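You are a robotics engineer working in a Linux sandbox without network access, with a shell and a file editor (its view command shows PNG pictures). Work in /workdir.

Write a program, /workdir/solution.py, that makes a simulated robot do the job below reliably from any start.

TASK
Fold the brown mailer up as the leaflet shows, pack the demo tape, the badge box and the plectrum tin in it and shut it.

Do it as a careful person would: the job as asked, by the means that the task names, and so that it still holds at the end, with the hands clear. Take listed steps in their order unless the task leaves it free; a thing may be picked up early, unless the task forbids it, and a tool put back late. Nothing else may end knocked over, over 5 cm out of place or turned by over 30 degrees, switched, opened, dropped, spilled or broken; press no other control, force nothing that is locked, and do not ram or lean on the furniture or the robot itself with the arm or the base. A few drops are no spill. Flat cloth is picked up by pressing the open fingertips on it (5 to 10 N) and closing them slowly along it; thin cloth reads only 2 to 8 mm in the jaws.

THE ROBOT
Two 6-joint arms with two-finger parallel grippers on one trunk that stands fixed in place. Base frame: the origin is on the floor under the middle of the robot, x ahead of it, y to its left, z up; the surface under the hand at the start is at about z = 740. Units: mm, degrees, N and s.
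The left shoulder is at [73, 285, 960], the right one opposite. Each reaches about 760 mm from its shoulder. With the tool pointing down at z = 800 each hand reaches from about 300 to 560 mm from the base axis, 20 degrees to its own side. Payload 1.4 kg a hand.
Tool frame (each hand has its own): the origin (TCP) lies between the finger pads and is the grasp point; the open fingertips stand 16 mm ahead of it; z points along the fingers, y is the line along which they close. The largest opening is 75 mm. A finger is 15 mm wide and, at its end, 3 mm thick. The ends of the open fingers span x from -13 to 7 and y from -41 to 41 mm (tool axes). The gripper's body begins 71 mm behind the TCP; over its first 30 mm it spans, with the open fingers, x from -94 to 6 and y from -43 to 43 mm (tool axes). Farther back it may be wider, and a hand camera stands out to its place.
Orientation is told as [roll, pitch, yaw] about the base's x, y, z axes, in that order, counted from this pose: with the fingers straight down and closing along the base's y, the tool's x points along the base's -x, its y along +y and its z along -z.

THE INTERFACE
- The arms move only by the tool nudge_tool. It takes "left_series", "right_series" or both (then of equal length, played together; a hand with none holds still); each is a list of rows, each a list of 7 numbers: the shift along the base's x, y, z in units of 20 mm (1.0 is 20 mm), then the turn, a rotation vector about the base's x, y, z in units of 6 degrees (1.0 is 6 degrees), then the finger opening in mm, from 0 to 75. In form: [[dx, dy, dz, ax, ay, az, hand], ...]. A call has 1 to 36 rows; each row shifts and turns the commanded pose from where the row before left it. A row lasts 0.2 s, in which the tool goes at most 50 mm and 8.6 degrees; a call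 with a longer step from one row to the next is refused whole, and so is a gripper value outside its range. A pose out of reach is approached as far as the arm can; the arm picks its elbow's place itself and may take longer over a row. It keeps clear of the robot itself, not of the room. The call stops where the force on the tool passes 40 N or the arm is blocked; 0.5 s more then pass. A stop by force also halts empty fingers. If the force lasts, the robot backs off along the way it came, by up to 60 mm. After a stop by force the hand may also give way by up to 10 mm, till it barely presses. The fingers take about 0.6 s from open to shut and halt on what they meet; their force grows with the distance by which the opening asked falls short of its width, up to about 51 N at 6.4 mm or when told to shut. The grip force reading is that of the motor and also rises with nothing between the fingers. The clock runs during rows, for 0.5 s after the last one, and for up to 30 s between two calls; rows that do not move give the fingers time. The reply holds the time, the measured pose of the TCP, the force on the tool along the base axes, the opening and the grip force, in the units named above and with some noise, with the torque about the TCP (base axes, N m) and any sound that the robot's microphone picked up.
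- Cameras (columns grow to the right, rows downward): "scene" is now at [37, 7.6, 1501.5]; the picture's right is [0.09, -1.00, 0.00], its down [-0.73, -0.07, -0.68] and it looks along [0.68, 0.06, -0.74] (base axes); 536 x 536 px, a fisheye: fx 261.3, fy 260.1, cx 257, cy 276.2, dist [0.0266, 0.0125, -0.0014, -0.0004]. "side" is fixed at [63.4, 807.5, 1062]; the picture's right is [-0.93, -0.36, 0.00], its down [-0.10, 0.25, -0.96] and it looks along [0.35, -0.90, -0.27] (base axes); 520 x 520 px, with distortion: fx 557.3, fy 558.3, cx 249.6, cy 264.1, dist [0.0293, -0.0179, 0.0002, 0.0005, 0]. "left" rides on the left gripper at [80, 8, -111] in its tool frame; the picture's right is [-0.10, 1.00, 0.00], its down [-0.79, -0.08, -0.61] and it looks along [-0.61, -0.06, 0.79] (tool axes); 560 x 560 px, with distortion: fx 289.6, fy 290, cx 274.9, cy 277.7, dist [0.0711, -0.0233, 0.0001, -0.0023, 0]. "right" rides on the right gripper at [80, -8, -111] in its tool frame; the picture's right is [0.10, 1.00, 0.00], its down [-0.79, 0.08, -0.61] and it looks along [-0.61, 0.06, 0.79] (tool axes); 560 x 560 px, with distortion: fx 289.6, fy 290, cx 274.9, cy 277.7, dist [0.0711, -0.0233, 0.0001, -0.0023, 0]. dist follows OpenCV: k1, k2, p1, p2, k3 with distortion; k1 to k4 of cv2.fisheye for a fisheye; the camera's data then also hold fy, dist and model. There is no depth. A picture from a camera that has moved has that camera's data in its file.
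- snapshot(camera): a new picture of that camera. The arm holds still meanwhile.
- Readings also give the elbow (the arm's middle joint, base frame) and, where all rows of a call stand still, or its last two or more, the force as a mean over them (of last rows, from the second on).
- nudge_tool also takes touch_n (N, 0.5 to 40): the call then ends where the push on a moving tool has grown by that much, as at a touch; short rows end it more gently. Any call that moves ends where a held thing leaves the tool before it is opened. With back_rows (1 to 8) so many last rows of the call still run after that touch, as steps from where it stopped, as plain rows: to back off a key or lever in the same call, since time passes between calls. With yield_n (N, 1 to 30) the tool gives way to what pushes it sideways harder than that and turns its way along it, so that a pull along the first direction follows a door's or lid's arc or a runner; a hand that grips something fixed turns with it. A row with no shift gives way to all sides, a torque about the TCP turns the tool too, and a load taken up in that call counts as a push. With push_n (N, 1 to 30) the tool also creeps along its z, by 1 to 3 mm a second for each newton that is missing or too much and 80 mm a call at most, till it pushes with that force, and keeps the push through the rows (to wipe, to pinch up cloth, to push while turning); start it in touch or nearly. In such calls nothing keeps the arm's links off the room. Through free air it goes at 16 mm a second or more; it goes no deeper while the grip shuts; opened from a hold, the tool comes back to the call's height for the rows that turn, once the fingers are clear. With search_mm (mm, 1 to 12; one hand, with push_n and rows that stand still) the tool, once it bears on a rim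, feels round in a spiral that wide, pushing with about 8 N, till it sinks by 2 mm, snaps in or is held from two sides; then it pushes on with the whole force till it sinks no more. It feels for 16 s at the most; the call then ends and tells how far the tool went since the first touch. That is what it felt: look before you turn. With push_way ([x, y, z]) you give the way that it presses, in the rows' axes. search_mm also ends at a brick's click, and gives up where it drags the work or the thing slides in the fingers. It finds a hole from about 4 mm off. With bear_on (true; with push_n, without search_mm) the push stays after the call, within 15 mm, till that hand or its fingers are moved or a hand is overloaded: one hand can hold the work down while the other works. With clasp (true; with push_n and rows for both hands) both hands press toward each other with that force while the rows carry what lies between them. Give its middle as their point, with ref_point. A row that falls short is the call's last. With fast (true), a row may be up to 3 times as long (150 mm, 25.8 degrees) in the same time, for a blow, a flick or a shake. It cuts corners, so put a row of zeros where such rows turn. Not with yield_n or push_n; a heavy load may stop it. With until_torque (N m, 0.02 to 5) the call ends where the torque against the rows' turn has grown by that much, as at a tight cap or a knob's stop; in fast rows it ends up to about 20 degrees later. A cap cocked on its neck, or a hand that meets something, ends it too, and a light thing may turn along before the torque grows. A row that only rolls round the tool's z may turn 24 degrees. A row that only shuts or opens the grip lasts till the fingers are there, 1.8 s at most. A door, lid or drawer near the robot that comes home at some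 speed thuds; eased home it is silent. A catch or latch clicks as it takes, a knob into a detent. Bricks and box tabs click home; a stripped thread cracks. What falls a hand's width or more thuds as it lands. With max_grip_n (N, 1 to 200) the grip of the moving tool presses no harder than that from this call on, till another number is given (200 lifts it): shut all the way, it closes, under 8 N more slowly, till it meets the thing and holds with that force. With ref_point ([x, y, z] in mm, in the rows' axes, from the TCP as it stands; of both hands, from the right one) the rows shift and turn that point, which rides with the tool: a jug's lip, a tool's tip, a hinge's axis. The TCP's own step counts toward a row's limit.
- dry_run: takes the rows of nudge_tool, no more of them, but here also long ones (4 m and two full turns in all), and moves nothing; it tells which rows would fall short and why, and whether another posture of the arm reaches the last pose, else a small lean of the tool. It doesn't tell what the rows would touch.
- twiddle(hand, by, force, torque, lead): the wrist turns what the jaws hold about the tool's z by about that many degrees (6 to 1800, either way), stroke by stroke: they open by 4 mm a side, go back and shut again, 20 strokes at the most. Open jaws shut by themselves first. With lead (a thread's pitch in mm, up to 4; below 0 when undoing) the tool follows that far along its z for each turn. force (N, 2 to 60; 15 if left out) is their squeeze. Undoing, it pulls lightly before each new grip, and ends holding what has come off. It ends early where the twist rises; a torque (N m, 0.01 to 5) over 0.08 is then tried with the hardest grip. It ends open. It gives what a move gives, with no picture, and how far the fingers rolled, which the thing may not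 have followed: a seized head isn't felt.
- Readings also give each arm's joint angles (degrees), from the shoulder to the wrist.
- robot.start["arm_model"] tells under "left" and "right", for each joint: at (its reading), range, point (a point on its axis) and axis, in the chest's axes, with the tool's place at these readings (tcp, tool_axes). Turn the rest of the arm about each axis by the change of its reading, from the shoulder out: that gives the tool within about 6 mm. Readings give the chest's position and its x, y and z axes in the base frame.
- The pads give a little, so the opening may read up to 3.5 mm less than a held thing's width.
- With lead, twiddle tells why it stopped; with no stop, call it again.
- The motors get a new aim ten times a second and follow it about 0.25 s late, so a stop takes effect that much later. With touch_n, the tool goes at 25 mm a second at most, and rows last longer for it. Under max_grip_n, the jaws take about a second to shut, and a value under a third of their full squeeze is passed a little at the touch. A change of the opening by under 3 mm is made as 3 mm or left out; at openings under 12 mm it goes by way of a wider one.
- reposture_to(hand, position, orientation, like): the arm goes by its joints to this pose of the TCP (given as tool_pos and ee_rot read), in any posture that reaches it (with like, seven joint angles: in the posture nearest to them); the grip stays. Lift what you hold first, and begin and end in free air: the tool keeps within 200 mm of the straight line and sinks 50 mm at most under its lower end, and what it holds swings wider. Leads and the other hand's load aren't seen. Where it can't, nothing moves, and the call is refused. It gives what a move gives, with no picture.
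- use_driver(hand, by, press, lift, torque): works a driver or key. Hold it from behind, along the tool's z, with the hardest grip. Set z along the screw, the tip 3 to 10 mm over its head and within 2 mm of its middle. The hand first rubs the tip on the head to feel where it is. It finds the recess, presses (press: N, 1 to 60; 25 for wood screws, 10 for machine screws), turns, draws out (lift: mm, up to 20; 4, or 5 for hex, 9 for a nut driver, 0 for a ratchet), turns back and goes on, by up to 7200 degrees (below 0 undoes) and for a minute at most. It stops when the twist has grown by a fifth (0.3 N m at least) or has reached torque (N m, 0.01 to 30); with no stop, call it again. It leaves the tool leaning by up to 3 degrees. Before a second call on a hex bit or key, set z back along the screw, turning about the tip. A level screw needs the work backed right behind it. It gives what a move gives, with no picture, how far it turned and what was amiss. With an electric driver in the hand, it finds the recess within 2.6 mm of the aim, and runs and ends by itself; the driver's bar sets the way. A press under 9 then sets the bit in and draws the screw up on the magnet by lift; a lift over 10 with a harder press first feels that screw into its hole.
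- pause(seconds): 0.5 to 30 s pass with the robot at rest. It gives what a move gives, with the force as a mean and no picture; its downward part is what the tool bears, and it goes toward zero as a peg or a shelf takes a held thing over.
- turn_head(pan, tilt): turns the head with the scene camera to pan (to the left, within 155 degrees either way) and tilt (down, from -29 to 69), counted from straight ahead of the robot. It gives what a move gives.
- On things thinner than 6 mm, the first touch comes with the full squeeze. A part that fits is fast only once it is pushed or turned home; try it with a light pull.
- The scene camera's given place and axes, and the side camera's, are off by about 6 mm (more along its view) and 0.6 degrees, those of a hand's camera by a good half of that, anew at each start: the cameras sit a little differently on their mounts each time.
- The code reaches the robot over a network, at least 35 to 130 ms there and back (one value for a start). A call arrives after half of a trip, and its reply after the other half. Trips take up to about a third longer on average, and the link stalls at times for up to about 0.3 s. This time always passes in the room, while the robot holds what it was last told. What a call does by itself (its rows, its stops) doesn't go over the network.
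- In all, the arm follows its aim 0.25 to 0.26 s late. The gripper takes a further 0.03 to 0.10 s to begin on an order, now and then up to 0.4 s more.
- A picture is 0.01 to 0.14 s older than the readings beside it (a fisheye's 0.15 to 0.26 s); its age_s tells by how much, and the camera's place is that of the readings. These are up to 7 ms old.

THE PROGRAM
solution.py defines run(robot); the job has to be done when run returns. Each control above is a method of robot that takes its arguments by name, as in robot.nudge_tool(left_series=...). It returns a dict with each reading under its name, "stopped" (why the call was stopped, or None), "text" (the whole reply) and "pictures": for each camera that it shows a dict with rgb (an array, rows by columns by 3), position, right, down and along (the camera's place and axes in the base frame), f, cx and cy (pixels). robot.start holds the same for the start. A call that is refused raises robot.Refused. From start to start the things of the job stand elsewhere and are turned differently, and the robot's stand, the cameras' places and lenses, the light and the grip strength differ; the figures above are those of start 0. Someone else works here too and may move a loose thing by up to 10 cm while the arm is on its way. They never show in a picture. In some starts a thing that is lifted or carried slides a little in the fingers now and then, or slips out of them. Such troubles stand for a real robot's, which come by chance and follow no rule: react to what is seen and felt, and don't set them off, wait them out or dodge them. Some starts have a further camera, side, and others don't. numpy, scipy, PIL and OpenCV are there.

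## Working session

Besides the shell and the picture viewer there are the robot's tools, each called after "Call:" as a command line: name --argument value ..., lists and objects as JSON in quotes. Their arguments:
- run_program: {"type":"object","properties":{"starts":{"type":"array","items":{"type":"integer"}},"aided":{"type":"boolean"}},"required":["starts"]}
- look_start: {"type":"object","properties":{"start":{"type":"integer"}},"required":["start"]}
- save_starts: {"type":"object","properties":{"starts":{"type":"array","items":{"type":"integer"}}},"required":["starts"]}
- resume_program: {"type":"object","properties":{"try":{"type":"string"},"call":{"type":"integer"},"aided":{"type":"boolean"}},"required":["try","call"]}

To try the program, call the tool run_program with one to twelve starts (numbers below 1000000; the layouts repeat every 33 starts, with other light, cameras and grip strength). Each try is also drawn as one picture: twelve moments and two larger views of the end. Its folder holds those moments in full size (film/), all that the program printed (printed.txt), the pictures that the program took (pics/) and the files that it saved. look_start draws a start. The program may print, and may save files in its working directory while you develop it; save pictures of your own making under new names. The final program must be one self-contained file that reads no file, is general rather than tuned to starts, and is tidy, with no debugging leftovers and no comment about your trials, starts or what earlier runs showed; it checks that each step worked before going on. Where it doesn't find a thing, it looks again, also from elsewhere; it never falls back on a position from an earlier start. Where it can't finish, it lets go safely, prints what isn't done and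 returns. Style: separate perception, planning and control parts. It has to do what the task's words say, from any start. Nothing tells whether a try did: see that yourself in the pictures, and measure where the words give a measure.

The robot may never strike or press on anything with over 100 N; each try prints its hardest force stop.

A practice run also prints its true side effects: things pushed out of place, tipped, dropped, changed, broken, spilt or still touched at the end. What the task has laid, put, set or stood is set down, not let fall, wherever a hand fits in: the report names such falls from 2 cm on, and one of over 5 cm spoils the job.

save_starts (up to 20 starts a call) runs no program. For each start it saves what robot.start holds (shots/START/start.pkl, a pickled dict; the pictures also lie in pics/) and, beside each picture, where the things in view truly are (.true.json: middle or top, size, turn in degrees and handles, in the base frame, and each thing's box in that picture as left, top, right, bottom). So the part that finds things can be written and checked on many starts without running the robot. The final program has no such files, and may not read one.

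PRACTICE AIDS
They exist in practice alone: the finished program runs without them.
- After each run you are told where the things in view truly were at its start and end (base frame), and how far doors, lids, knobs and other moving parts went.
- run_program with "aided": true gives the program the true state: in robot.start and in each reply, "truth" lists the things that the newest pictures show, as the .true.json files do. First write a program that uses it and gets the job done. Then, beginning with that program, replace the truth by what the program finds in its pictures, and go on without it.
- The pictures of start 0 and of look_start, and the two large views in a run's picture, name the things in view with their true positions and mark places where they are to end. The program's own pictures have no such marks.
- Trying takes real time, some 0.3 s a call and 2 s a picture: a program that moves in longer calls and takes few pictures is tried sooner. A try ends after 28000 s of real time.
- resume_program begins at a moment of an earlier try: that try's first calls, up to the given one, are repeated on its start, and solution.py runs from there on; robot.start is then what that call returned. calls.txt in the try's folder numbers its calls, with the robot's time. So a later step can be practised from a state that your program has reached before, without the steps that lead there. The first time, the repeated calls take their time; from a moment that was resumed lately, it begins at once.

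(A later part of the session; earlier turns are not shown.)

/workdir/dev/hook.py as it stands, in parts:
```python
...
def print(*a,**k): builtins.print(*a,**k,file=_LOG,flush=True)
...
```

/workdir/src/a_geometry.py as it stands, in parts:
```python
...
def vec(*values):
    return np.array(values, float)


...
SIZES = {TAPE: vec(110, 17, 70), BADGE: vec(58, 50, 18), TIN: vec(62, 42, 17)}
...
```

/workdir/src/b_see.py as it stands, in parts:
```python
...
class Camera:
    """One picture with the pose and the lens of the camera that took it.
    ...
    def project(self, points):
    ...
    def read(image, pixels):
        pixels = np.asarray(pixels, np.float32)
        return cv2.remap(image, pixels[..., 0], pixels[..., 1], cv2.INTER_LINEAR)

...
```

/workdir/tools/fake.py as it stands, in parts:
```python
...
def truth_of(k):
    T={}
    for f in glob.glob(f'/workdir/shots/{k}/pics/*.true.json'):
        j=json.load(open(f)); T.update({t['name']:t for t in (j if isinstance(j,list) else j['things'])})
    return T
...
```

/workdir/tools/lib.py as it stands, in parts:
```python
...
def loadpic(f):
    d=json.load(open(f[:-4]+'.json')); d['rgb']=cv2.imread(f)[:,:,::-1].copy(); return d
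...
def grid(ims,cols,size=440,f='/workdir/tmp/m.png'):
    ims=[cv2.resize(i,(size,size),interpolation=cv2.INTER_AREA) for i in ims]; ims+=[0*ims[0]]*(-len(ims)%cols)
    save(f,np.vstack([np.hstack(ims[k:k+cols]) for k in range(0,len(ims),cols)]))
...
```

```bash
cd /workdir; cat src/e_job.py | sed -n 1,290p
```

```text
# ======================================================================================
# The job: each step is tried, looked at and, if need be, tried again
# ======================================================================================


class Job:
    TRIES = 4

    def __init__(self, robot):
        self.body = Body(robot)
        self.arms = self.body.arms
        self.mailer, self.items, self.side = None, {}, 1
        self.outcomes, self.locked = [], set()

    def steps(self):
        walls = {-1: 'left', 1: 'right'}
        return [('find the mailer', self.find_bearings),
                ('make room for it', self.make_room),
                ('fold the front wall', self.fold_front),
                ('fold the back wall', self.fold_back),
                *((f'turn the {name} ears in', partial(self.fold_ears, s)) for s, name in reversed(walls.items())),
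                *((f'roll the {name} wall', partial(self.fold_side, s)) for s, name in walls.items()),
                *((f'pack the {name}', partial(self.pack, name)) for name in BERTHS),
                *((f'fold the {name} wing', partial(self.fold_wing, s)) for s, name in walls.items()),
                ('fold the tuck flap', self.fold_flap),
                ('shut the lid', self.shut)]

    # Moving about

    def play(self, hand, *phases, **options):
        for ways in phases:
            self.body.move({hand: ways}, **options)

    def room(self, hand, but=None):
        mailers = [self.mailer, *self.outcomes] if self.mailer else []
        items = [item for name, item in self.items.items() if name != but]
        return Room(mailers, items, self.arms[OTHER[hand]].balls())

    def routed(self, hand, ways):
        """These ways, with a route through free air to the first of them."""
        return self.room(hand).route(hand, self.arms[hand].here(), ways[0]) + ways[1:]

    def visit(self, hand, ways, **options):
        self.play(hand, self.routed(hand, ways), **options)

    def pose_both(self, pose):
        self.body.move({hand: self.routed(hand, [pose(hand)]) for hand in SIDE})
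        self.body.get_in_step()

    def bear_down(self, hand, ways):
        """Play ways that end in a lasting push. Where the robot takes that for being blocked, push less."""
        self.play(hand, ways[:-1], settle=0)
        for share in (1, 0.82, 0.66):
            with suppress(Trouble):
                return self.play(hand, [ways[-1].but(force=share * ways[-1].force)])
        raise Trouble(f'the {hand} hand cannot bear down')

    def expect_grip(self, hand, least, what):
        if self.arms[hand].width < least:
            raise Trouble(f'the {hand} hand has no hold of the {what}')

    def pinch(self, hand, way, what, opening=50):
        self.visit(hand, [way.back(60, opening=opening), way.but(step=15)])
        self.play(hand, [way.but(opening=0, rows=1)], settle=2)
        self.expect_grip(hand, 1.2, what)

    def let_go(self, hand, opening=50):
        here = self.arms[hand].here()
        self.play(hand, [here.but(rows=2), here.but(opening=opening, rows=3), here.back(60, opening=opening)], settle=0)

    def lift_off(self, hand):
        here = self.arms[hand].here()
        self.play(hand, [here.but(rows=2), here.raised(850)], settle=0)

    def back_out(self):
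        """Free both hands from whatever they were at."""
        for hand, arm in self.arms.items():
            if self.room(hand).clearance(hand, arm.here(), arm.width) > 25:
                continue
            here = arm.here().but(opening=min(arm.width + 25, 75) if arm.width > 0.8 else 0)
            for out in (here.back(60), here.back(25).but(50 * UP), here.but(60 * UP)):
                with suppress(Trouble):
                    self.play(hand, [here.but(rows=4), out.but(step=12)], max_grip_n=200)
                    break

    # Looking

    def survey(self, ranges=None):
        """Stand back and read the mailer's place, and the creases in ranges, from three sides."""
        self.pose_both(watching)
        guesses = [guess.bent({'base': 0}) for guess in (*self.outcomes, self.mailer)]
        guesses += [guess.fallen_back() for guess in guesses if guess.angles['back'] > 45]
        fit = read_mailer(guesses, [self.body.view(name) for name in ('scene', *SIDE)], ranges or {})
        if fit.share < FAIR_FIT:
            self.pose_both(stowed)
            fit = read_mailer(guesses, [self.body.view('scene')], ranges or {})
        if fit.share < FAIR_FIT:
            raise Trouble('the mailer cannot be made out')
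        self.mailer, self.outcomes = fit.mailer, []

    def glance(self, *hands):
        """Check the mailer's place while the hands are at work on it."""
        fit = read_mailer([self.mailer], [self.body.view(name) for name in ('scene', *hands)], {})
        if fit.share >= GOOD_FIT:
            distance, turn = offset_from(fit.mailer, (*self.mailer.pos[:2], self.mailer.yaw))
            self.mailer = self.mailer.placed(*fit.mailer.pos[:2], fit.mailer.yaw)
            if distance > 20 or turn > 10:
                raise Trouble('the mailer has moved')

    def locate(self, name):
        """Find a thing on the table: with the head's camera, else with the hands' from several places."""
        self.pose_both(stowed)
        item = find_item(self.body.view('scene'), name)
        own = BERTHS[name].hand
        for hand, pose in ((hand, pose) for hand in (own, OTHER[own]) for pose in searching(hand)):
            if item:
                break
            self.body.move({h: self.routed(h, [pose if h == hand else stowed(h)]) for h in SIDE})
            item = find_item(self.body.view(hand), name)
        if not item:
            raise Trouble(f'the {name} is not to be seen')
        self.items[name] = item

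    def find_blank(self):
        self.pose_both(stowed)
        scene = self.body.view('scene')
        rough, _ = find_mailer(scene, Mailer(400, 0, 0), range(0, 360, 4), 1000)
        fit = fit_outline(rough, [scene], [(8, 0.6)], (30, 6))
        return scene, fit.mailer if fit.share >= FAIR_FIT else None

    def find_bearings(self):
        """Find the flat blank, and use it as a chart to learn where the hands and the cameras truly are."""
        self.body.call('turn_head', pan=0, tilt=62)
        (scene, blank), shots = self.find_blank(), []
        for attempt in range(self.TRIES):
            if blank is None:
                self.body.call('turn_head', pan=0, tilt=58 - 3 * attempt)
                scene, blank = self.find_blank()
                continue
            self.mailer = blank
            self.items = {name: item for name in SIZES if (item := find_item(scene, name))}
            for hand, arm in self.arms.items():
                for view in calibration_views(hand, blank.pos, 13, attempt):
                    self.visit(hand, [view])
                    shots.append(arm.shot(self.body.camera(hand)))
                self.visit(hand, [stowed(hand)])
            scene, blank = self.find_blank()
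            if blank is None or max(offset_from(blank, (*self.mailer.pos[:2], self.mailer.yaw))) > 2:
                shots = []
                continue
            errors, exact, count = calibrate(blank, shots)
            if count >= 6:
                break
        else:
            raise Trouble('the flat blank cannot be made out')
        head = locate_camera(scene, exact).cameras[0]
        self.mailer, self.body.head_pose, self.body.table_edge = exact, (head.pos, head.R), near_edge(head)
        for hand, arm in self.arms.items():
            self.body.tints[hand] = np.median([shot.camera.tint for shot in shots if shot.hand == hand], 0)
            ARM_ERRORS[hand] = errors[hand]
            arm.rebase()

    # Trying

    def goes_well(self, action):
        """Do something; at a trouble, free the hands."""
        try:
            action()
        except Trouble as trouble:
            print(f'Starting over: {trouble}.')
            self.back_out()
            return False
        return True

    def achieve(self, done, attempt, look, tries=TRIES):
        """Make attempts, and look after each, till a thing is done."""
        for _ in range(tries):
            if done():
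                return
            self.goes_well(attempt)
            if not self.goes_well(look):
                look()
        if not done():
            raise Trouble(f'it did not work in {tries} attempts')

    def achieve_fold(self, attempt, ranges, least, prepare):
        """Fold till the first crease in ranges rests at the least angle or more."""
        def prepared_attempt():
            prepare()
            attempt()
        crease = next(iter(ranges))
        self.achieve(lambda: self.mailer.angles[crease] >= least, prepared_attempt, lambda: self.survey(ranges))

    def expect(self, *shapes):
        """Note the angles that the mailer may have after the stroke that now begins."""
        self.outcomes = [self.mailer.bent(angles) for angles in shapes]

    def is_at(self, station, distance, turn):
        return np.less((*offset_from(self.mailer, station), -self.mailer.angles['base']), (distance, turn, 8)).all()

    # The things to pack

    def close_in(self, plan):
        """Look at a thing from ever closer. Returns the plan for where it truly stands, or None if it has moved."""
        def seen_after(ways):
            self.play(hand, ways)
            return find_item(self.body.view(hand), name, near=plan.item.foot)

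        hand, name = plan.hand, plan.item.name
        for closer in (False, True):
            far, near = plan.looks
            seen = seen_after([near]) or seen_after([far]) if closer else seen_after(self.routed(hand, [far]))
            if seen is None:
                raise Trouble(f'the {name} is not where it was')
            self.items[name], turn = seen, wrap(seen.yaw - plan.item.yaw, 180)
            if np.linalg.norm(seen.foot - plan.item.foot) > 15 or abs(turn) > 15:
                self.play(hand, [far], settle=0)
                return None
            plan = plan.from_place(replace(seen, yaw=plan.item.yaw + turn))
        return plan

    def pick_up(self, name, plan_for):
        """Take a thing, and return the plan that it is held for."""
        for _ in range(self.TRIES):
            plan = plan_for(self.items[name])
            if plan is None:
                raise Trouble(f'there is no way to take the {name} where it stands')
            if plan := self.close_in(plan):
                break
        else:
            raise Trouble(f'the {name} keeps moving')
        self.play(plan.hand, plan.take, settle=2)
        if self.arms[plan.hand].finger()[2] > plan.grip.p[2] + 8:
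            raise Trouble(f'the fingers have landed on the {name}')
        self.play(plan.hand, [plan.grip.but(opening=min(plan.width + 14, 75), rows=3)], settle=0)
        self.play(plan.hand, [plan.grip.but(opening=0, rows=1)], settle=9, max_grip_n=25)
        self.expect_grip(plan.hand, plan.width - 6, name)
        return plan

    def carry(self, name, plan_for):
        plan = self.pick_up(name, plan_for)
        arm = self.arms[plan.hand]
        least = arm.width - 6
        try:
            for ways in (plan.lift, plan.track, plan.lower):
                self.play(plan.hand, ways, carrying=True)
                self.expect_grip(plan.hand, least, name)
        except Trouble:
            if arm.width > least:
                self.play(plan.hand, plan.way_back(arm.here()), carrying=True)
            raise
        self.items[name] = plan.goal
        self.play(plan.hand, plan.leave, max_grip_n=200)
        return plan

    def park(self, name, swept):
        """Bring a thing to where it is out of the way and handy for packing."""
        def parked():
            item = self.items[name]
            return out_of_the_way(item, swept) and plan_packing(item, Mailer(*WallHold.STATION))

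        def plan_for(item):
            others = [other for other in self.items.values() if other.name != name]
            room = self.room(BERTHS[name].hand, but=name)
            return (plan_parking(item, parking_spots(item, others, swept), room)
                    or plan_parking(item, stopovers(item, others), room))

        def attempt():
            item = self.items[name]
            if name != TAPE and item.foot[0] < 220 and not plan_for(item):
                self.visit(BERTHS[name].hand, drawing_out(item))
            else:
                self.carry(name, plan_for)

        self.achieve(parked, attempt, lambda: self.locate(name), 8)

    def make_room(self):
        self.side = 1 if abs(wrap(self.mailer.yaw)) <= 90 else -1
        for name in BERTHS:
            self.locate(name)
        path = [slid(self.mailer, flat_station(self.side), share) for share in np.linspace(0, 1, 9)]
        swept = np.vstack([mailer_points(blank) for blank in path])
        for name in sorted(BERTHS, key=lambda name: -abs(self.items[name].foot[1])):
            self.park(name, swept)
        self.survey()

    def pack(self, name):
        def packed():
```

```bash
cd /workdir; cat src/e_job.py | sed -n 291,540p; cat tools/sweep2.py
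```

```text
            return (abs(self.mailer.local(self.items[name].foot)[:2]) < (80, 52)).all()

        def attempt():
            self.park(name, mailer_points(self.mailer))
            self.bring_box(WallHold.STATION)
            plan = self.carry(name, lambda item: plan_packing(item, self.mailer))
            self.play(plan.hand, plan.exit, settle=0)

        def look():
            self.survey()
            self.visit('right', [peering(self.mailer)])
            inside = seen_in_box(self.body.view('right'), name, self.mailer)
            self.visit('right', [watching('right')], settle=0)
            if inside:
                self.items[name] = BERTHS[name].item(name, self.mailer)
            else:
                self.locate(name)

        self.achieve(packed, attempt, look, 8)

    # The mailer

    def bring_blank(self):
        def shove():
            stroke = Shove(self.mailer, station, self.body.table_edge)
            self.body.move({hand: self.routed(hand, ways) for hand, ways in stroke.approach.items()})
            for ways, result in stroke.stages:
                self.outcomes = [result]
                self.body.move(ways, settle=0)
                lags = {hand: (ways[hand][-1].p - arm.finger()) * (1, 1, 0) for hand, arm in self.arms.items()}
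                if max(map(np.linalg.norm, lags.values())) > 45:
                    break
            if further := stroke.catch_up(ways, lags):
                self.body.move(further)
            self.body.move({hand: stroke.leave(arm.here()) for hand, arm in self.arms.items()})

        station = flat_station(self.side)
        self.achieve(lambda: self.is_at(station, 22, 8), shove, self.survey, 14)

    def bring_box(self, station, distance=12, turn=4):
        def drag():
            stroke = Drag(self.mailer, station)
            self.visit(OTHER[stroke.hand], [stowed(OTHER[stroke.hand])], settle=0)
            self.pinch(stroke.hand, stroke.grip, 'front wall')
            self.outcomes = [stroke.result]
            self.play(stroke.hand, stroke.track, settle=2)
            self.mailer = stroke.result
            self.let_go(stroke.hand)

        self.achieve(lambda: self.is_at(station, distance, turn), drag, self.survey, 6)

    def fold_front(self):
        def attempt():
            hand, holder = HAND_AT[self.side], HAND_AT[-self.side]
            self.bear_down(holder, self.routed(holder, FrontFold(self.mailer, self.side).hold))
            self.glance(holder, hand)
            stroke = FrontFold(self.mailer, self.side, next(forces))
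            self.visit(hand, stroke.approach, settle=0)
            for _ in range(6 if self.mailer.angles['front'] < 15 else 0):
                self.play(hand, stroke.catch)
                self.play(hand, stroke.lift, settle=0)
                caught = stroke.edge_caught(self.arms[hand].finger(stroke.lift[-1].pad))
                self.play(hand, stroke.lower if caught else stroke.start_over, settle=0)
                if caught:
                    break
            self.expect({'front': 89, **dict.fromkeys(ears, -25)})
            self.play(hand, *stroke.fold)
            self.body.wait(3)
            self.play(hand, stroke.leave)
            self.lift_off(holder)

        forces, ears = iter((19, 21, 24, 24)), {('front ear', s): (-48, 12) for s in BOX_SIDES}
        self.achieve_fold(attempt, {'front': (0, 108), **ears}, 80, self.bring_blank)

    def fold_back(self):
        def attempt():
            hand, holder = HAND_AT[-self.side], HAND_AT[self.side]
            self.pinch(holder, BackFold(self.mailer, self.side).anchor, 'front wall')
            self.mailer = self.mailer.placed(*BackFold.station(self.side))
            stroke = BackFold(self.mailer, self.side)
            self.body.move({holder: stroke.tip_up, hand: self.routed(hand, stroke.approach)})
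            self.play(hand, stroke.scoop)
            self.play(holder, stroke.set_down, settle=0)
            self.bear_down(holder, self.routed(holder, stroke.hold))
            self.glance(holder)
            stroke = BackFold(self.mailer, self.side)
            self.expect({'back': 76, 'lid': -44, **{('back ear', s): -8 for s in BOX_SIDES}})
            self.play(hand, stroke.take, settle=2)
            self.expect_grip(hand, 1.2, 'lid')
            self.play(hand, *stroke.fold)
            self.lift_off(holder)
            self.visit(holder, [watching(holder)], settle=0)
            self.play(hand, *stroke.overfold)
            self.body.wait(4)
            self.play(hand, stroke.ease)
            self.let_go(hand)

        self.achieve_fold(attempt, {'back': (0, 96), 'lid': (-72, 24)}, 62,
                          lambda: self.bring_box(BackFold.station(self.side), 80, 30))

    def fold_ears(self, side):
        def attempt():
            hand, holder = HAND_AT[side], HAND_AT[-side]
            self.bear_down(holder, self.routed(holder, EarFold(self.mailer, 'front', side).hold))
            self.glance(hand)
            todo = [wall for wall in ('front', 'back') if self.mailer.angles[wall + ' ear', side] < 72]
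            self.expect(dict.fromkeys(ranges, 89))
            for wall in todo:
                stroke = EarFold(self.mailer, wall, side)
                self.visit(hand, stroke.approach)
                self.play(hand, stroke.take, settle=2)
                self.expect_grip(hand, 1.2, wall + ' ear')
                self.play(hand, stroke.fold)
                self.body.wait(3)
                self.play(hand, stroke.ease)
                self.play(hand, stroke.leave, settle=0)
            self.lift_off(holder)

        def prepared_attempt():
            self.bring_box(box_station(370))
            attempt()

        ranges = {('front ear', side): (-36, 108), ('back ear', side): (-12, 108)}
        self.achieve(lambda: min(self.mailer.angles[ear] for ear in ranges) >= 72, prepared_attempt,
                     lambda: self.survey(ranges))

    def seat_tabs(self, hand, stroke, opening):
        """Squeeze a rolled wall, ease the grip toward an opening and push. Returns the count of clicks so far."""
        self.play(hand, stroke.squeeze, settle=2, max_grip_n=200)
        tight = self.arms[hand].width
        self.play(hand, stroke.ease(opening), max_grip_n=6)
        if self.arms[hand].width > tight + 0.35:
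            self.play(hand, *stroke.push_home(opening))
        return self.body.clicks

    def fold_side(self, side):
        def attempt():
            hand, holder = HAND_AT[side], HAND_AT[-side]
            self.bring_box(box_station(385))
            stroke = SideFold(self.mailer, side)
            self.pinch(holder, stroke.anchor, 'far side', 40)
            self.body.move({holder: stroke.tip_up, hand: self.routed(hand, stroke.approach)})
            self.play(hand, stroke.scoop)
            self.play(holder, stroke.set_down, settle=0)
            self.mailer = self.mailer.bent({'back': 88})
            self.glance(holder)
            stroke, clicks = SideFold(self.mailer, side), self.body.clicks
            self.expect({**dict.fromkeys(ranges, 90), 'front': 88}, dict(zip(ranges, (50, 50, 65))))
            self.play(hand, *stroke.fold)
            if not stroke.dipped(self.arms[hand].finger(stroke.pad)):
                raise Trouble('the inner wall does not go into the box')
            self.play(hand, stroke.gather, settle=0)
            if any(self.seat_tabs(hand, stroke, opening) > clicks for opening in (0, 12, 0, 12, 0)):
                self.locked.add(side)
            self.play(hand, stroke.leave, settle=0, max_grip_n=200)
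            self.visit(hand, [watching(hand)], settle=0)
            self.let_go(holder, 35)

        ranges = {('outer', side): (0, 96), ('top', side): (0, 96), ('inner', side): (0, 120)}
        self.achieve(lambda: side in self.locked and self.mailer.angles['outer', side] > 75, attempt,
                     lambda: self.survey({**ranges, 'back': (66, 96)}))

    @contextmanager
    def wall_held(self, side, as_stop=False):
        hand, hold = HAND_AT[side], WallHold(self.mailer, side, as_stop)
        self.visit(hand, hold.approach)
        self.play(hand, hold.take)
        self.expect_grip(hand, 5, 'side wall')
        self.mailer = hold.result
        self.bear_down(hand, hold.hold)
        self.glance(OTHER[hand])
        yield
        self.play(hand, hold.leave, settle=0)

    def raise_lid(self, side):
        def attempt():
            with self.wall_held(-side):
                stroke = LidLift(self.mailer, side, next(tops))
                self.expect({'lid': -2})
                self.visit(HAND_AT[side], stroke.approach)
                self.play(HAND_AT[side], stroke.push)
                self.body.wait(2)
                self.play(HAND_AT[side], stroke.leave)

        tops = iter((17, 23, 29, 29))
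        self.achieve_fold(attempt, {'lid': (-60, 24)}, -14, lambda: self.bring_box(WallHold.STATION, 25, 8))

    def fold_wing(self, side):
        def attempt():
            with self.wall_held(-side, as_stop=True):
                stroke = WingFold(self.mailer, side)
                self.expect({('wing', side): 92})
                self.visit(HAND_AT[side], stroke.approach)
                self.play(HAND_AT[side], *stroke.fold)
                self.body.wait(3)
                self.play(HAND_AT[side], stroke.leave)

        self.achieve_fold(attempt, {('wing', side): (-12, 108), 'lid': (-42, 30)}, 80, lambda: self.raise_lid(side))

    def fold_flap(self):
        def attempt():
            with self.wall_held(-1):
                stroke = FlapFold(self.mailer, 1)
                self.expect({'flap': 60})
                self.visit(HAND_AT[1], stroke.approach)
                self.play(HAND_AT[1], stroke.take, settle=2)
                self.expect_grip(HAND_AT[1], 1.2, 'tuck flap')
                self.play(HAND_AT[1], *stroke.fold)
                self.body.wait(2)
                self.play(HAND_AT[1], stroke.ease)
                self.let_go(HAND_AT[1], 40)

        self.achieve_fold(attempt, {'flap': (0, 96), 'lid': (-42, 30)}, 42,
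                          lambda: self.bring_box(WallHold.STATION, 25, 8))

    def shut(self):
        def attempt():
            hand, holder = HAND_AT[1], HAND_AT[-1]
            self.bear_down(holder, self.routed(holder, Closing(self.mailer, 1).hold))
            self.glance(hand)
            stroke = Closing(self.mailer, 1)
            self.expect({'lid': 90, 'flap': 92}, {'lid': 45, 'flap': 70})
            self.visit(hand, stroke.approach)
            self.play(hand, *stroke.swing, *stroke.tuck)
            self.body.move({hand: stroke.spread, holder: stroke.unhold})
            self.play(hand, *stroke.press, settle=2)
            self.play(hand, stroke.leave)
            self.body.wait(3)

        self.achieve_fold(attempt, {'lid': (-24, 90), 'flap': (30, 108)}, 84,
                          lambda: self.bring_box(WallHold.STATION, 15, 6))

    def stand_clear(self):
        with suppress(Trouble):
            self.back_out()
            self.pose_both(stowed)


def run(robot):
    job = Job(robot)
    steps = job.steps()
    try:
        while steps:
            steps[0][1]()
            steps.pop(0)
    except Trouble as trouble:
        print(f'Giving up: {trouble}. Not done:', '; '.join(name for name, _ in steps) + '.')
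    else:
        print('The mailer is folded, packed and shut.')
    job.stand_clear()
exec(open('/workdir/tools/lib.py').read())
A=pickle.load(open('/workdir/tmp/sweep.pkl','rb')); P=np.array([a[:4] for a in A]); T=[a[4] for a in A]
for name,yaws in ((TAPE,(-45,-25)),(BADGE,(0,))):
  s=SIDE[BERTHS[name].hand]
  for y in (450,470,500,535,570):
    for yaw in yaws:
      out=[]
      for x in range(319,576,36):
        it=Item(name,vec(x,y*s,TABLE),yaw); l=(P[:,:3]-it.foot-(0,0,it.size[2]/2))@rot_z(yaw); d=np.linalg.norm(np.maximum(abs(l)-it.size/2,0),axis=1)-P[:,3]; k=d.argmin()
        ok=bool(plan_packing(it,Mailer(*WallHold.STATION)))
        out.append(f"{x}:{d[k]:.0f}{'' if ok else 'x'}"+(f"[{T[k].split('/')[0][5:]}/{T[k].split('/')[-1]}]" if d[k]<15 else ''))
      print(name[:4],y,yaw,*out)
```

```bash
cd /workdir; ls; ls shots | head -50; ls shots/0 shots/0/pics; cat shots/0/pics/000_scene.true.json | head -60; ls runs 2>/dev/null | tail -3
```

```text
__pycache__
dev
last.sh
lg.sh
log.txt
mk.sh
pics
runs
shots
show.sh
sm.sh
solution.py
src
start0
tmp
tools
0
1
10
11
12
13
14
15
16
17
18
19
2
20
21
22
23
24
25
26
27
28
29
3
30
31
32
4
5
6
7
8
9
shots/0:
pics
start.pkl

shots/0/pics:
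000_left.json
000_left.png
000_left.true.json
000_right.json
000_right.png
000_right.true.json
000_scene.json
000_scene.png
000_scene.true.json
000_side.json
000_side.png
000_side.true.json
{"time_s": 0.0, "things": [{"name": "brown mailer", "centre": [351.0, -104.0, 741.0], "size": [181.0, 113.0, 3.0], "yaw": -109.0, "tilt": 0, "foot_top_z": [740.0, 743.0], "box": [266, 346, 334, 397]}, {"name": "demo tape", "centre": [315.0, 322.0, 775.0], "size": [110.0, 17.0, 70.0], "yaw": -53.0, "tilt": 0, "foot_top_z": [740.0, 810.0], "box": [150, 347, 181, 376]}, {"name": "brown mailer inside", "top": [354.0, -105.0, 743.0], "size": [137.0, 86.0], "yaw": -109.0}, {"name": "badge box", "centre": [414.0, -403.0, 749.0], "size": [58.0, 50.0, 18.0], "yaw": -108.0, "tilt": 0, "foot_top_z": [740.0, 758.0], "box": [379, 342, 397, 361]}, {"name": "plectrum tin", "centre": [431.0, -503.0, 748.0], "size": [62.0, 42.0, 17.0], "yaw": -37.0, "tilt": 0, "foot_top_z": [740.0, 757.0]}, {"name": "brown mailer left front ear", "centre": [300.0, 32.0, 741.0], "handles": [[310.0, 49.0, 741.0]], "moves": "turns", "axis": [0.95, -0.32, 0.0], "pivot": [290.0, 9.0, 741.0], "now": -0.0, "shut_open": [90.0, 0.0], "box": [245, 373, 268, 394]}, {"name": "brown mailer front wall", "centre": [263.0, -74.0, 741.0], "moves": "turns", "axis": [0.32, 0.95, 0.0], "pivot": [297.0, -86.0, 741.0], "now": 0.0, "shut_open": [90.0, 0.0], "box": [258, 373, 324, 419]}, {"name": "brown mailer left outer wall", "centre": [392.0, 17.0, 741.0], "moves": "turns", "axis": [0.95, -0.32, 0.0], "pivot": [380.0, -18.0, 741.0], "now": -0.0, "shut_open": [90.0, 0.0], "box": [245, 348, 275, 374]}, {"name": "brown mailer left wall top", "centre": [405.0, 54.0, 741.0], "moves": "turns", "axis": [0.95, -0.32, 0.0], "pivot": [404.0, 51.0,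 741.0], "now": 0.0, "shut_open": [90.0, 0.0]}, {"name": "brown mailer right inner wall", "centre": [284.0, -299.0, 741.0], "handles": [[274.0, -326.0, 741.0]], "moves": "turns", "axis": [-0.95, 0.32, 0.0], "pivot": [295.0, -265.0, 741.0], "now": 0.0, "shut_open": [90.0, 0.0], "box": [347, 369, 378, 410]}, {"name": "brown mailer right wall top", "centre": [296.0, -262.0, 741.0], "moves": "turns", "axis": [-0.95, 0.32, 0.0], "pivot": [297.0, -259.0, 741.0], "now": 0.0, "shut_open": [90.0, 0.0], "box": [346, 371, 357, 402]}, {"name": "brown mailer left inner wall", "centre": [417.0, 92.0, 741.0], "handles": [[427.0, 118.0, 741.0]], "moves": "turns", "axis": [0.95, -0.32, 0.0], "pivot": [406.0, 58.0, 741.0], "now": 0.0, "shut_open": [90.0, 0.0], "box": [224, 346, 250, 364]}, {"name": "brown mailer right outer wall", "centre": [309.0, -224.0, 741.0], "moves": "turns", "axis": [-0.95, 0.32, 0.0], "pivot": [321.0, -190.0, 741.0], "now": -0.0, "shut_open": [90.0, 0.0], "box": [323, 361, 355, 405]}, {"name": "brown mailer right front ear", "centre": [227.0, -181.0, 741.0], "handles": [[225.0, -200.0, 741.0]], "moves": "turns", "axis": [-0.95, 0.32, 0.0], "pivot": [234.0, -156.0, 741.0], "now": -0.0, "shut_open": [90.0, 0.0], "box": [315, 394, 339, 418]}, {"name": "brown mailer right back ear", "centre": [401.0, -240.0, 741.0], "handles": [[391.0, -257.0, 741.0]], "moves": "turns", "axis": [-0.95, 0.32, 0.0], "pivot": [411.0, -217.0, 741.0], "now": 0.0, "shut_open": [90.0, 0.0], "box": [332, 344, 351, 367]}, {"name": "brown mailer left back ear", "centre": [474.0, -27.0, 741.0], "handles": [[476.0, -8.0, 741.0]], "moves": "turns", "axis": [0.95, -0.32, 0.0], "pivot": [468.0, -52.0, 741.0], "now": 0.0, "shut_open": [90.0, 0.0]}]}102_start43
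102_start44
102_start45
```

```bash
cd /workdir; python3 tools/sweep2.py; cat tools/fake.py; cat tools/lib.py; cat tmp/t11.py
```

```text
demo 450 -45 319:-5[front/fold] 355:-15[front/fold] 391:-28[front/fold] 427:-35[front/fold] 463:-30[front/fold] 499:-16[front/fold] 535:5[side/scoop] 571:24
demo 450 -25 319:-7[front/fold] 355:-20[front/fold] 391:-32[front/fold] 427:-35[front/fold] 463:-29[front/fold] 499:-14[front/fold] 535:-0[side/scoop] 571:11[side/scoop]
demo 470 -45 319:1[front/fold] 355:-13[front/fold] 391:-28[front/fold] 427:-35[front/fold] 463:-20[front/fold] 499:-2[front/fold] 535:15 571:35
demo 470 -25 319:1[front/fold] 355:-13[front/fold] 391:-28[front/fold] 427:-26[front/fold] 463:-11[front/fold] 499:1[side/scoop] 535:11[side/scoop] 571:23
demo 500 -45 319:19 355:5[front/fold] 391:-10[front/fold] 427:-17[front/fold] 463:-2[side/scoop] 499:12[side/scoop] 535:32 571:54x
demo 500 -25 319:24 355:8[front/fold] 391:-5[front/fold] 427:1[front/fold] 463:9[side/scoop] 499:20 535:32 571:45
demo 535 -45 319:47 355:33 391:19 427:16 463:19 499:32 535:53 571:77x
demo 535 -25 319:52 355:39 391:27 427:27 463:33 499:46 535:60 571:74x
demo 570 -45 319:73 355:61 391:46 427:45 463:48 499:59 535:77x 571:100x
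demo 570 -25 319:80 355:65 391:56 427:57 463:62 499:75 535:90 571:104x
badg 450 0 319:35 355:15 391:14[front/approach] 427:14[front/approach] 463:17 499:17 535:31 571:58
badg 470 0 319:46 355:31 391:23 427:18 463:17 499:18 535:32 571:58
badg 500 0 319:56 355:42 391:33 427:28 463:28 499:28 535:40 571:64
badg 535 0 319:75 355:64 391:56 427:52 463:52 499:52 535:62 571:80x
badg 570 0 319:101 355:92 391:85 427:82 463:82 499:82 535:89 571:101x
exec(open('/workdir/tools/lib.py').read())
import inspect,collections
def truth_of(k):
    T={}
    for f in glob.glob(f'/workdir/shots/{k}/pics/*.true.json'):
        j=json.load(open(f)); T.update({t['name']:t for t in (j if isinstance(j,list) else j['things'])})
    return T
def where():
    return '/'.join('%s:%d'%(f.function,f.lineno) for f in inspect.stack(0)[::-1] if f.filename.endswith('e_job.py') and f.function not in ('achieve','play','visit','routed','run','<lambda>','<dictcomp>','achieve_fold','prepared_attempt'))
NOTES=collections.OrderedDict()
def note(kind,v):
    k=(kind,where().split('/',1)[0].split(':')[0],where().split('/')[-1]); NOTES[k]=min(NOTES.get(k,1e9),v)
class Fake:
    class Refused(Exception): pass
    def __init__(s,k):
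        s.start=pickle.load(open(f'/workdir/shots/{k}/start.pkl','rb')); s.pose={h:pose_of(s.start,h) for h in SIDE}; s.w=dict.fromkeys(SIDE,75); s.t=0; s.n=0
    def reply(s):
        r=dict(stopped=None,text='click'); s.n+=1
        for h,(p,R) in s.pose.items():
            r[h+'_tool_pos']=p; r[h+'_joint angles']=[0]*7; r[h+'_ee_rot']=Rotation.from_matrix(R@TOOL_DOWN.T).as_euler('xyz',degrees=True); r[h+'_width']=s.w[h] if s.w[h]>0 else 60
        return r
    def nudge_tool(s,**k):
        for h in SIDE:
            rows=k.get(h+'_series',[]); assert len(rows)<=36
            for r in rows:
                r=np.array(r); assert np.linalg.norm(r[:3])<=2.5 and np.linalg.norm(r[3:6])*6<=8.6
                p,R=s.pose[h]; s.pose[h]=p,R=p+20*r[:3],rotation(6*r[3:6])@R; s.w[h]=r[6]
                m=leeway(h,Way(p+R@TIP,R))
                if m<2: note('leeway '+h,m)
        g=(cdist(*(B[:,:3] for B in [arm_balls(h,inverse(h,*s.pose[h]),s.w[h]) for h in SIDE]))-arm_balls('left',np.zeros(6),0)[:,3][None]-arm_balls('left',np.zeros(6),0)[:,3][:,None]).min()
        if g<10: note('arms',g)
        s.t+=.6+.2*max(len(k.get(h+'_series',[])) for h in SIDE); return s.reply()
    def pause(s,seconds): s.t+=seconds; return s.reply()
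    def turn_head(s,**k): return s.reply()
_route=Room.route
def route(self,hand,start,end):
    path=_route(self,hand,start,end); r=self.risk(hand,[start,*path],max(start.opening,end.opening or 0))
    if r>5: note('risk '+hand,-r)
    return path
Room.route=route
def fake_run(k,verbose=False,jitter=0,upto=99):
    global find_item,seen_in_box
    T=truth_of(k); robot=Fake(k); job=Job(robot); t=T['brown mailer']; job.mailer=Mailer(*t['centre'][:2],t['yaw']); rng=np.random.default_rng(k)
    for n in SIZES:
        if n not in T: print(k,'no truth for',n); T[n]=dict(centre=(400,-500+100*(n==TIN)) if n!=TAPE else (400,400),yaw=-50)
    job.items={n:Item(n,vec(*T[n]['centre'][:2],TABLE),T[n]['yaw']) for n in SIZES}
    def survey(ranges=None):
        job.pose_both(watching); m=(job.outcomes or [job.mailer])[0]
        if job.outcomes: m=m.placed(*(m.pos[:2]+jitter*rng.uniform(-10,10,2)),m.yaw+jitter*rng.uniform(-3,3))
        job.mailer=m; job.outcomes=[]
    job.survey=survey; job.glance=lambda *a:None; job.body.view=lambda n:None
    find_item=lambda cam,name,near=None:job.items[name]; seen_in_box=lambda *a:True
    job.pose_both(stowed); t0=time.time()
    for name,step in job.steps()[1:upto]:
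        try: step()
        except Trouble as e: print(k,'GAVE UP',name,e); break
        if verbose: print(name,round(robot.t),robot.n,round(time.time()-t0,1))
    return job,robot
if __name__=='__main__':
    for k in map(int,sys.argv[2:]):
        job,robot=fake_run(k,len(sys.argv)==3,0,int(sys.argv[1])); print('start',k,round(robot.t),*[f'\n   {a} {v:.0f}' for a,v in NOTES.items()]); NOTES.clear()
import glob,pickle,json,time,sys
for f_ in sorted(glob.glob('/workdir/src/[a-e]_*.py')): exec(compile(open(f_).read(),f_,'exec'))
np.set_printoptions(precision=2,suppress=True,linewidth=200)
def loadpic(f):
    d=json.load(open(f[:-4]+'.json')); d['rgb']=cv2.imread(f)[:,:,::-1].copy(); return d
def save(f,im): cv2.imwrite(f,np.ascontiguousarray(np.clip(im,0,255).astype(np.uint8)[:,:,::-1]))
def overlay(cam,m,S=1,label=''):
    im=cv2.resize(np.clip(cam.rgb*(200/np.percentile(cam.bright,95)),0,255).astype(np.uint8),None,fx=S,fy=S); o,l,w=RIM.outline(m,cam)
    if len(o):
        px=cam.project(RIM.carried(m,o,l)); f,g=card_edges(cam,px,w,3); g&=abs(((f-px)*w).sum(1))<1.2
        for p,k in zip(px,g): cv2.circle(im,tuple(np.int32((p+.5)*S)),1,(0,255,0) if k else (255,0,255),-1)
    cv2.putText(im,str(label),(4,16),0,.55,(255,255,0),1); return im
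def grid(ims,cols,size=440,f='/workdir/tmp/m.png'):
    ims=[cv2.resize(i,(size,size),interpolation=cv2.INTER_AREA) for i in ims]; ims+=[0*ims[0]]*(-len(ims)%cols)
    save(f,np.vstack([np.hstack(ims[k:k+cols]) for k in range(0,len(ims),cols)]))
def pose_of(r,h): return vec(*r[h+'_tool_pos']), Rotation.from_euler('xyz',r[h+'_ee_rot'],degrees=True).as_matrix()@TOOL_DOWN
exec(open("/workdir/tools/mc.py").read().rsplit("if __name__",1)[0])
def one(i):
    rng=np.random.default_rng(i); k=i%33; T=truth_of(k); t=T['brown mailer']; m=Mailer(*t['centre'][:2],t['yaw'])
    for h in SIDE: ARM_ERRORS[h]=sample(h,rng)
    side=1 if abs(wrap(m.yaw))<=90 else -1
    swept=np.vstack([mailer_points(slid(m,flat_station(side),s)) for s in np.linspace(0,1,9)])
    items={n:Item(n,vec(*T[n]['centre'][:2],TABLE),T[n]['yaw']) for n in SIZES}; out=[]
    for n in SIZES:
        others=[o for o in items.values() if o.name!=n]; hand=BERTHS[n].hand
        for _ in range(50):
            it=replace(items[n],foot=items[n].foot+rng.uniform(50,100)*rot_z(rng.uniform(0,360))[:,0],yaw=items[n].yaw+rng.uniform(-10,10))
            if 165<it.foot[0]<680 and vacant([it],others) and cKDTree(mailer_points(m)[:,:2]).query(it.at(ITEM_POINTS)[:,:2])[0].min()>8: break
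        room=Room([m],others,arm_balls(OTHER[hand],posture(OTHER[hand],stowed(OTHER[hand])),75))
        if out_of_the_way(it,swept) and plan_packing(it,Mailer(*WallHold.STATION)): r='ok'
        else: r='ok' if plan_parking(it,parking_spots(it,others,swept),room) else 'stop' if plan_parking(it,stopovers(it,others),room) else 'NONE'
        out.append((r,n,k,np.round(it.foot[:2]).tolist(),round(it.yaw)))
    return out
with Pool() as P: R=sum(P.map(one,range(int(sys.argv[1]))),[])
print(collections.Counter(r[0] for r in R))
for r in sorted(R):
    if r[0]!='ok': print(*r)
```

```bash
cd /workdir; python3 - <<'E'
exec(open("/workdir/tools/fake.py").read().rsplit("if __name__",1)[0])
ims=[]
for k in range(33):
    T=truth_of(k)
    print(k,*[ (n[:4],[int(v) for v in T[n]['centre'][:2]],int(T[n]['yaw'])) for n in SIZES if n in T], int(T['brown mailer']['yaw']))
E
ls runs/102_start42 runs/102_start42/pics | head -40
```

```text
0 ('demo', [315, 322], -53) ('badg', [414, -403], -108) ('plec', [431, -503], -37) -109
1 ('demo', [439, 297], -47) ('badg', [295, -312], 138) ('plec', [546, -347], 52) 52
2 ('demo', [292, 231], -52) ('badg', [287, -526], 32) ('plec', [479, -536], 40) -119
3 ('demo', [496, 245], -115) ('badg', [417, -446], 152) ('plec', [428, -288], 144) -92
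4 ('demo', [440, 376], -56) ('badg', [223, -347], 157) ('plec', [409, -310], -97) 111
5 ('demo', [472, 291], -86) ('badg', [475, -306], 123) ('plec', [487, -443], -3) -111
6 ('demo', [488, 415], -113) ('badg', [318, -329], -169) ('plec', [438, -154], 125) -114
7 ('demo', [341, 376], -97) ('badg', [549, -192], 79) ('plec', [415, -286], 51) -132
8 ('demo', [398, 386], -100) ('badg', [272, -245], 69) ('plec', [244, -351], 52) -91
9 ('demo', [420, 445], -78) ('badg', [504, -325], 2) ('plec', [303, -123], -79) 178
10 ('demo', [422, 324], -79) ('badg', [454, -234], -63) ('plec', [213, -385], 77) -89
11 ('demo', [460, 161], -81) ('badg', [316, -474], -58) ('plec', [439, -566], 1) 95
12 ('demo', [356, 215], -83) ('badg', [373, -391], -104) ('plec', [585, -425], 106) 163
13 ('demo', [469, 474], -79) ('badg', [336, -187], -54) ('plec', [514, -131], -92) 6
14 ('demo', [320, 246], -92) ('badg', [595, -288], 109) ('plec', [410, -418], -73) 156
15 ('demo', [538, 387], -91) ('badg', [587, -323], -105) ('plec', [456, -254], 50) -106
16 ('demo', [419, 324], -64) ('badg', [328, -456], -21) ('plec', [347, -257], 55) -143
17 ('demo', [421, 356], -58) ('badg', [322, -183], 43) ('plec', [550, -342], -107) -163
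18 ('demo', [420, 395], -78) ('badg', [347, -252], -80) ('plec', [527, -235], 46) -23
19 ('demo', [486, 314], -103) ('badg', [400, -389], 74) ('plec', [659, -475], 25) -32
20 ('demo', [487, 357], -109) ('badg', [274, -334], -122) ('plec', [373, -411], -139) 92
21 ('demo', [452, 256], -68) ('badg', [449, -215], -70) ('plec', [525, -346], -16) -103
22 ('demo', [404, 284], -107) ('badg', [303, -313], -133) ('plec', [455, -330], 22) -126
23 ('demo', [460, 353], -105) ('badg', [294, -349], -82) ('plec', [237, -252], -140) -122
24 ('demo', [527, 198], -108) ('badg', [365, -383], 19) ('plec', [608, -230], 92) -93
25 ('demo', [471, 370], -91) ('badg', [550, -248], -151) ('plec', [439, -346], 109) -48
26 ('demo', [333, 431], -89) ('badg', [252, -240], 19) ('plec', [536, -248], -59) -42
27 ('demo', [394, 293], -104) ('badg', [386, -530], 6) ('plec', [445, -375], 95) -113
28 ('demo', [333, 278], -95) ('badg', [290, -343], -31) ('plec', [635, -273], -30) -101
29 ('demo', [306, 341], -87) ('badg', [437, -159], 112) ('plec', [558, -236], -75) -29
30 ('demo', [454, 337], -40) ('badg', [261, -300], 160) ('plec', [359, -360], 34) -56
31 ('demo', [535, 317], -55) ('badg', [358, -341], 90) ('plec', [563, -209], 96) -86
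32 ('demo', [282, 204], -56) ('badg', [186, -470], 175) ('plec', [405, -522], -153) -171
runs/102_start42:
calls.txt
film
film.png
log.txt
looks.pkl
pics
printed.txt
solution.py
steps.pkl

runs/102_start42/pics:
000_left.json
000_left.png
000_right.json
000_right.png
000_scene.json
000_scene.png
000_side.json
000_side.png
003_scene.json
003_scene.png
005_left.json
005_left.png
008_left.json
008_left.png
010_left.json
010_left.png
013_left.json
013_left.png
015_left.json
015_left.png
018_left.json
018_left.png
020_left.json
020_left.png
023_left.json
023_left.png
026_left.json
026_left.png
```

```bash
cd /workdir; python3 - <<'E'
exec(open("/workdir/tools/lib.py").read())
ims=[]
for f in sorted(glob.glob('runs/102_start4[2345]/pics/003_scene.png')+glob.glob('runs/101_start*/pics/003_scene.png'))[:6]:
    d=loadpic(f); c=Camera.of(d) if hasattr(Camera,'of') else None
    print(f,[k for k in d])
    break
E
grep -n "^class \|^def " src/a_geometry.py src/b_see.py; sed -n 1,75p src/b_see.py
```

```text
runs/101_start14/pics/003_scene.png ['position', 'right', 'down', 'along', 'f', 'cx', 'cy', 'fy', 'dist', 'model', 'age_s', 'rgb']
src/a_geometry.py:26:def vec(*values):
src/a_geometry.py:30:def unit(v):
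src/a_geometry.py:34:def cos_sin(angle):
src/a_geometry.py:38:def wrap(angle, period=360):
src/a_geometry.py:42:def heading(v):
src/a_geometry.py:46:def rotation(rotvec):
src/a_geometry.py:51:def rotvec_of(R):
src/a_geometry.py:55:def rot_x(angle):
src/a_geometry.py:59:def rot_y(angle):
src/a_geometry.py:63:def rot_z(angle):
src/a_geometry.py:82:def shoulder(hand):
src/a_geometry.py:86:def arm_chain(hand, q):
src/a_geometry.py:103:def forward(hand, q):
src/a_geometry.py:107:def inverse(hand, p, R):
src/a_geometry.py:127:def joint_torques(hand, q, force, torque=ZERO, point=ZERO):
src/a_geometry.py:133:def weight_torques(hand, q):
src/a_geometry.py:150:def hand_balls(p, R, opening):
src/a_geometry.py:158:def arm_balls(hand, q, opening):
src/a_geometry.py:166:def tool_axes(back, camera):
src/a_geometry.py:178:def mailer_panels():
src/a_geometry.py:215:class Mailer:
src/a_geometry.py:288:class Item:
src/b_see.py:8:class Camera:
src/b_see.py:107:def near_edge(camera):
src/b_see.py:114:def least_squares(residuals, start, spread, scale, rounds=3):
src/b_see.py:126:class Rim:
src/b_see.py:190:def strongest_step(steps, pixels, ways, offsets):
src/b_see.py:199:def card_edges(camera, pixels, ways, reach):
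src/b_see.py:212:class Fit:
src/b_see.py:225:def fit_outline(mailer, cameras, camera_spreads, place_spread=(0, 0), angle_spreads=None, reaches=(16, 9, 5, 3, 2)):
src/b_see.py:261:def find_mailer(camera, mailer, turns, within):
src/b_see.py:286:def locate_camera(camera, blank):
src/b_see.py:294:class Silhouettes:
src/b_see.py:327:def read_mailer(guesses, cameras, ranges, slack=(12, 4)):
src/b_see.py:354:def coloured_part(name, pixel):
src/b_see.py:367:def blobs(strength):
src/b_see.py:383:def colour_blobs(camera, name):
src/b_see.py:392:def past_deck(eye, points):
src/b_see.py:399:def unhidden(eye, corners):
src/b_see.py:408:def find_item(camera, name, near=None):
src/b_see.py:441:def seen_in_box(camera, name, box):
src/b_see.py:452:class ArmErrors:
src/b_see.py:497:class Shot:
src/b_see.py:507:def calibrate(blank, shots):


# ======================================================================================
# Perception: cameras, the mailer's outline, the things to pack, the arms' errors
# ======================================================================================


class Camera:
    """One picture with the pose and the lens of the camera that took it.

    Colours are told as warmth (blue to brown) and greenness (red to green), both counted from the tint of the
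    pale table. Where the tint isn't given, the picture's own pale parts tell it.
    """

    def __init__(self, picture, tint=None):
        self.pos = vec(*picture['position'])
        u, _, v = np.linalg.svd(np.column_stack([picture['right'], picture['down'], picture['along']]))
        self.R = u @ v
        self.focal = vec(picture['f'], picture.get('fy', picture['f']))
        self.centre = vec(picture['cx'], picture['cy'])
        self.lens = np.r_[picture.get('dist', ()), np.zeros(5)][:5]
        self.fisheye = picture.get('model') == 'fisheye'
        self.rgb = cv2.GaussianBlur(np.asarray(picture['rgb'], np.float32), (0, 0), 0.7)
        self.size = vec(*self.rgb.shape[1::-1])
        red, green, blue = cv2.split(self.rgb + 8)
        self.bright = self.rgb.mean(2)
        self.lit = self.bright > 0.45 * np.percentile(self.bright, 80)
        warmth = (red - blue) / (red + blue)
        greenness = 0.42 * warmth + (green - red) / (green + red)
        if tint is None:
            tint = np.percentile(warmth[self.lit], 20), np.median(greenness[self.lit])
        self.tint, self.warmth, self.greenness = tint, warmth - float(tint[0]), greenness - float(tint[1])
        self.clear = np.ones_like(self.bright)

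    def posed(self, pos, R):
        other = copy.copy(self)
        other.pos, other.R = pos, R
        return other

    def nudged(self, change):
        """The camera shifted by change[:3] and turned by change[3:]."""
        return self.posed(self.pos + change[:3], rotation(change[3:]) @ self.R)

    def project(self, points):
        x, y, z = np.moveaxis((points - self.pos) @ self.R, -1, 0)
        k = self.lens
        if self.fisheye:
            r = np.hypot(x, y) + 1e-9
            t = np.arctan2(r, z)
            scale = t * np.polyval([k[3], k[2], k[1], k[0], 1], t * t) / r
            u, v = x * scale, y * scale
        else:
            depth = np.maximum(z, np.hypot(x, y) / 1.55 + 1e-9)
            x, y = x / depth, y / depth
            r2 = x * x + y * y
            scale = 1 + r2 * (k[0] + r2 * (k[1] + r2 * k[4]))
            u = x * scale + 2 * k[2] * x * y + k[3] * (r2 + 2 * x * x)
            v = y * scale + 2 * k[3] * x * y + k[2] * (r2 + 2 * y * y)
        return np.stack([u, v], -1) * self.focal + self.centre

    def shows(self, pixels, border=2):
        return ((pixels > border) & (pixels < self.size - 1 - border)).all(-1)

    def ray(self, pixel):
        """Line of sight through a pixel, found by refining the lens-free guess."""
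        slope = (pixel - self.centre) / self.focal
        for _ in range(12):
            slope = slope + (pixel - self.project(self.pos + self.R @ (*slope, 1))) / self.focal
        return self.R @ (*slope, 1)

    def on_level(self, pixel, height):
        ray = self.ray(pixel)
        return self.pos + ray * (height - self.pos[2]) / ray[2]

    def hide(self, balls):
```

```bash
cd /workdir; python3 - <<'E'
exec(open("/workdir/tools/lib.py").read())
ims=[]
for f in sorted(glob.glob('runs/102_start4[2345]/pics/003_scene.png')+glob.glob('runs/101_start*/pics/003_scene.png'))[:9]:
    d=loadpic(f); c=Camera(d); im=d['rgb'].copy(); im=cv2.resize(im,None,fx=2,fy=2)
    for y,col in ((535,(255,0,0)),(570,(0,255,0)),(650,(0,0,255))):
        for x in range(319,576,36):
          for z in (740,810):
            p=c.project(vec(x,y,z)); cv2.circle(im,tuple(np.int32(2*p)),2,col,-1)
    ims.append(im[300:800,0:500])
grid(ims,3,440)
E
```

```text
(no output)
```

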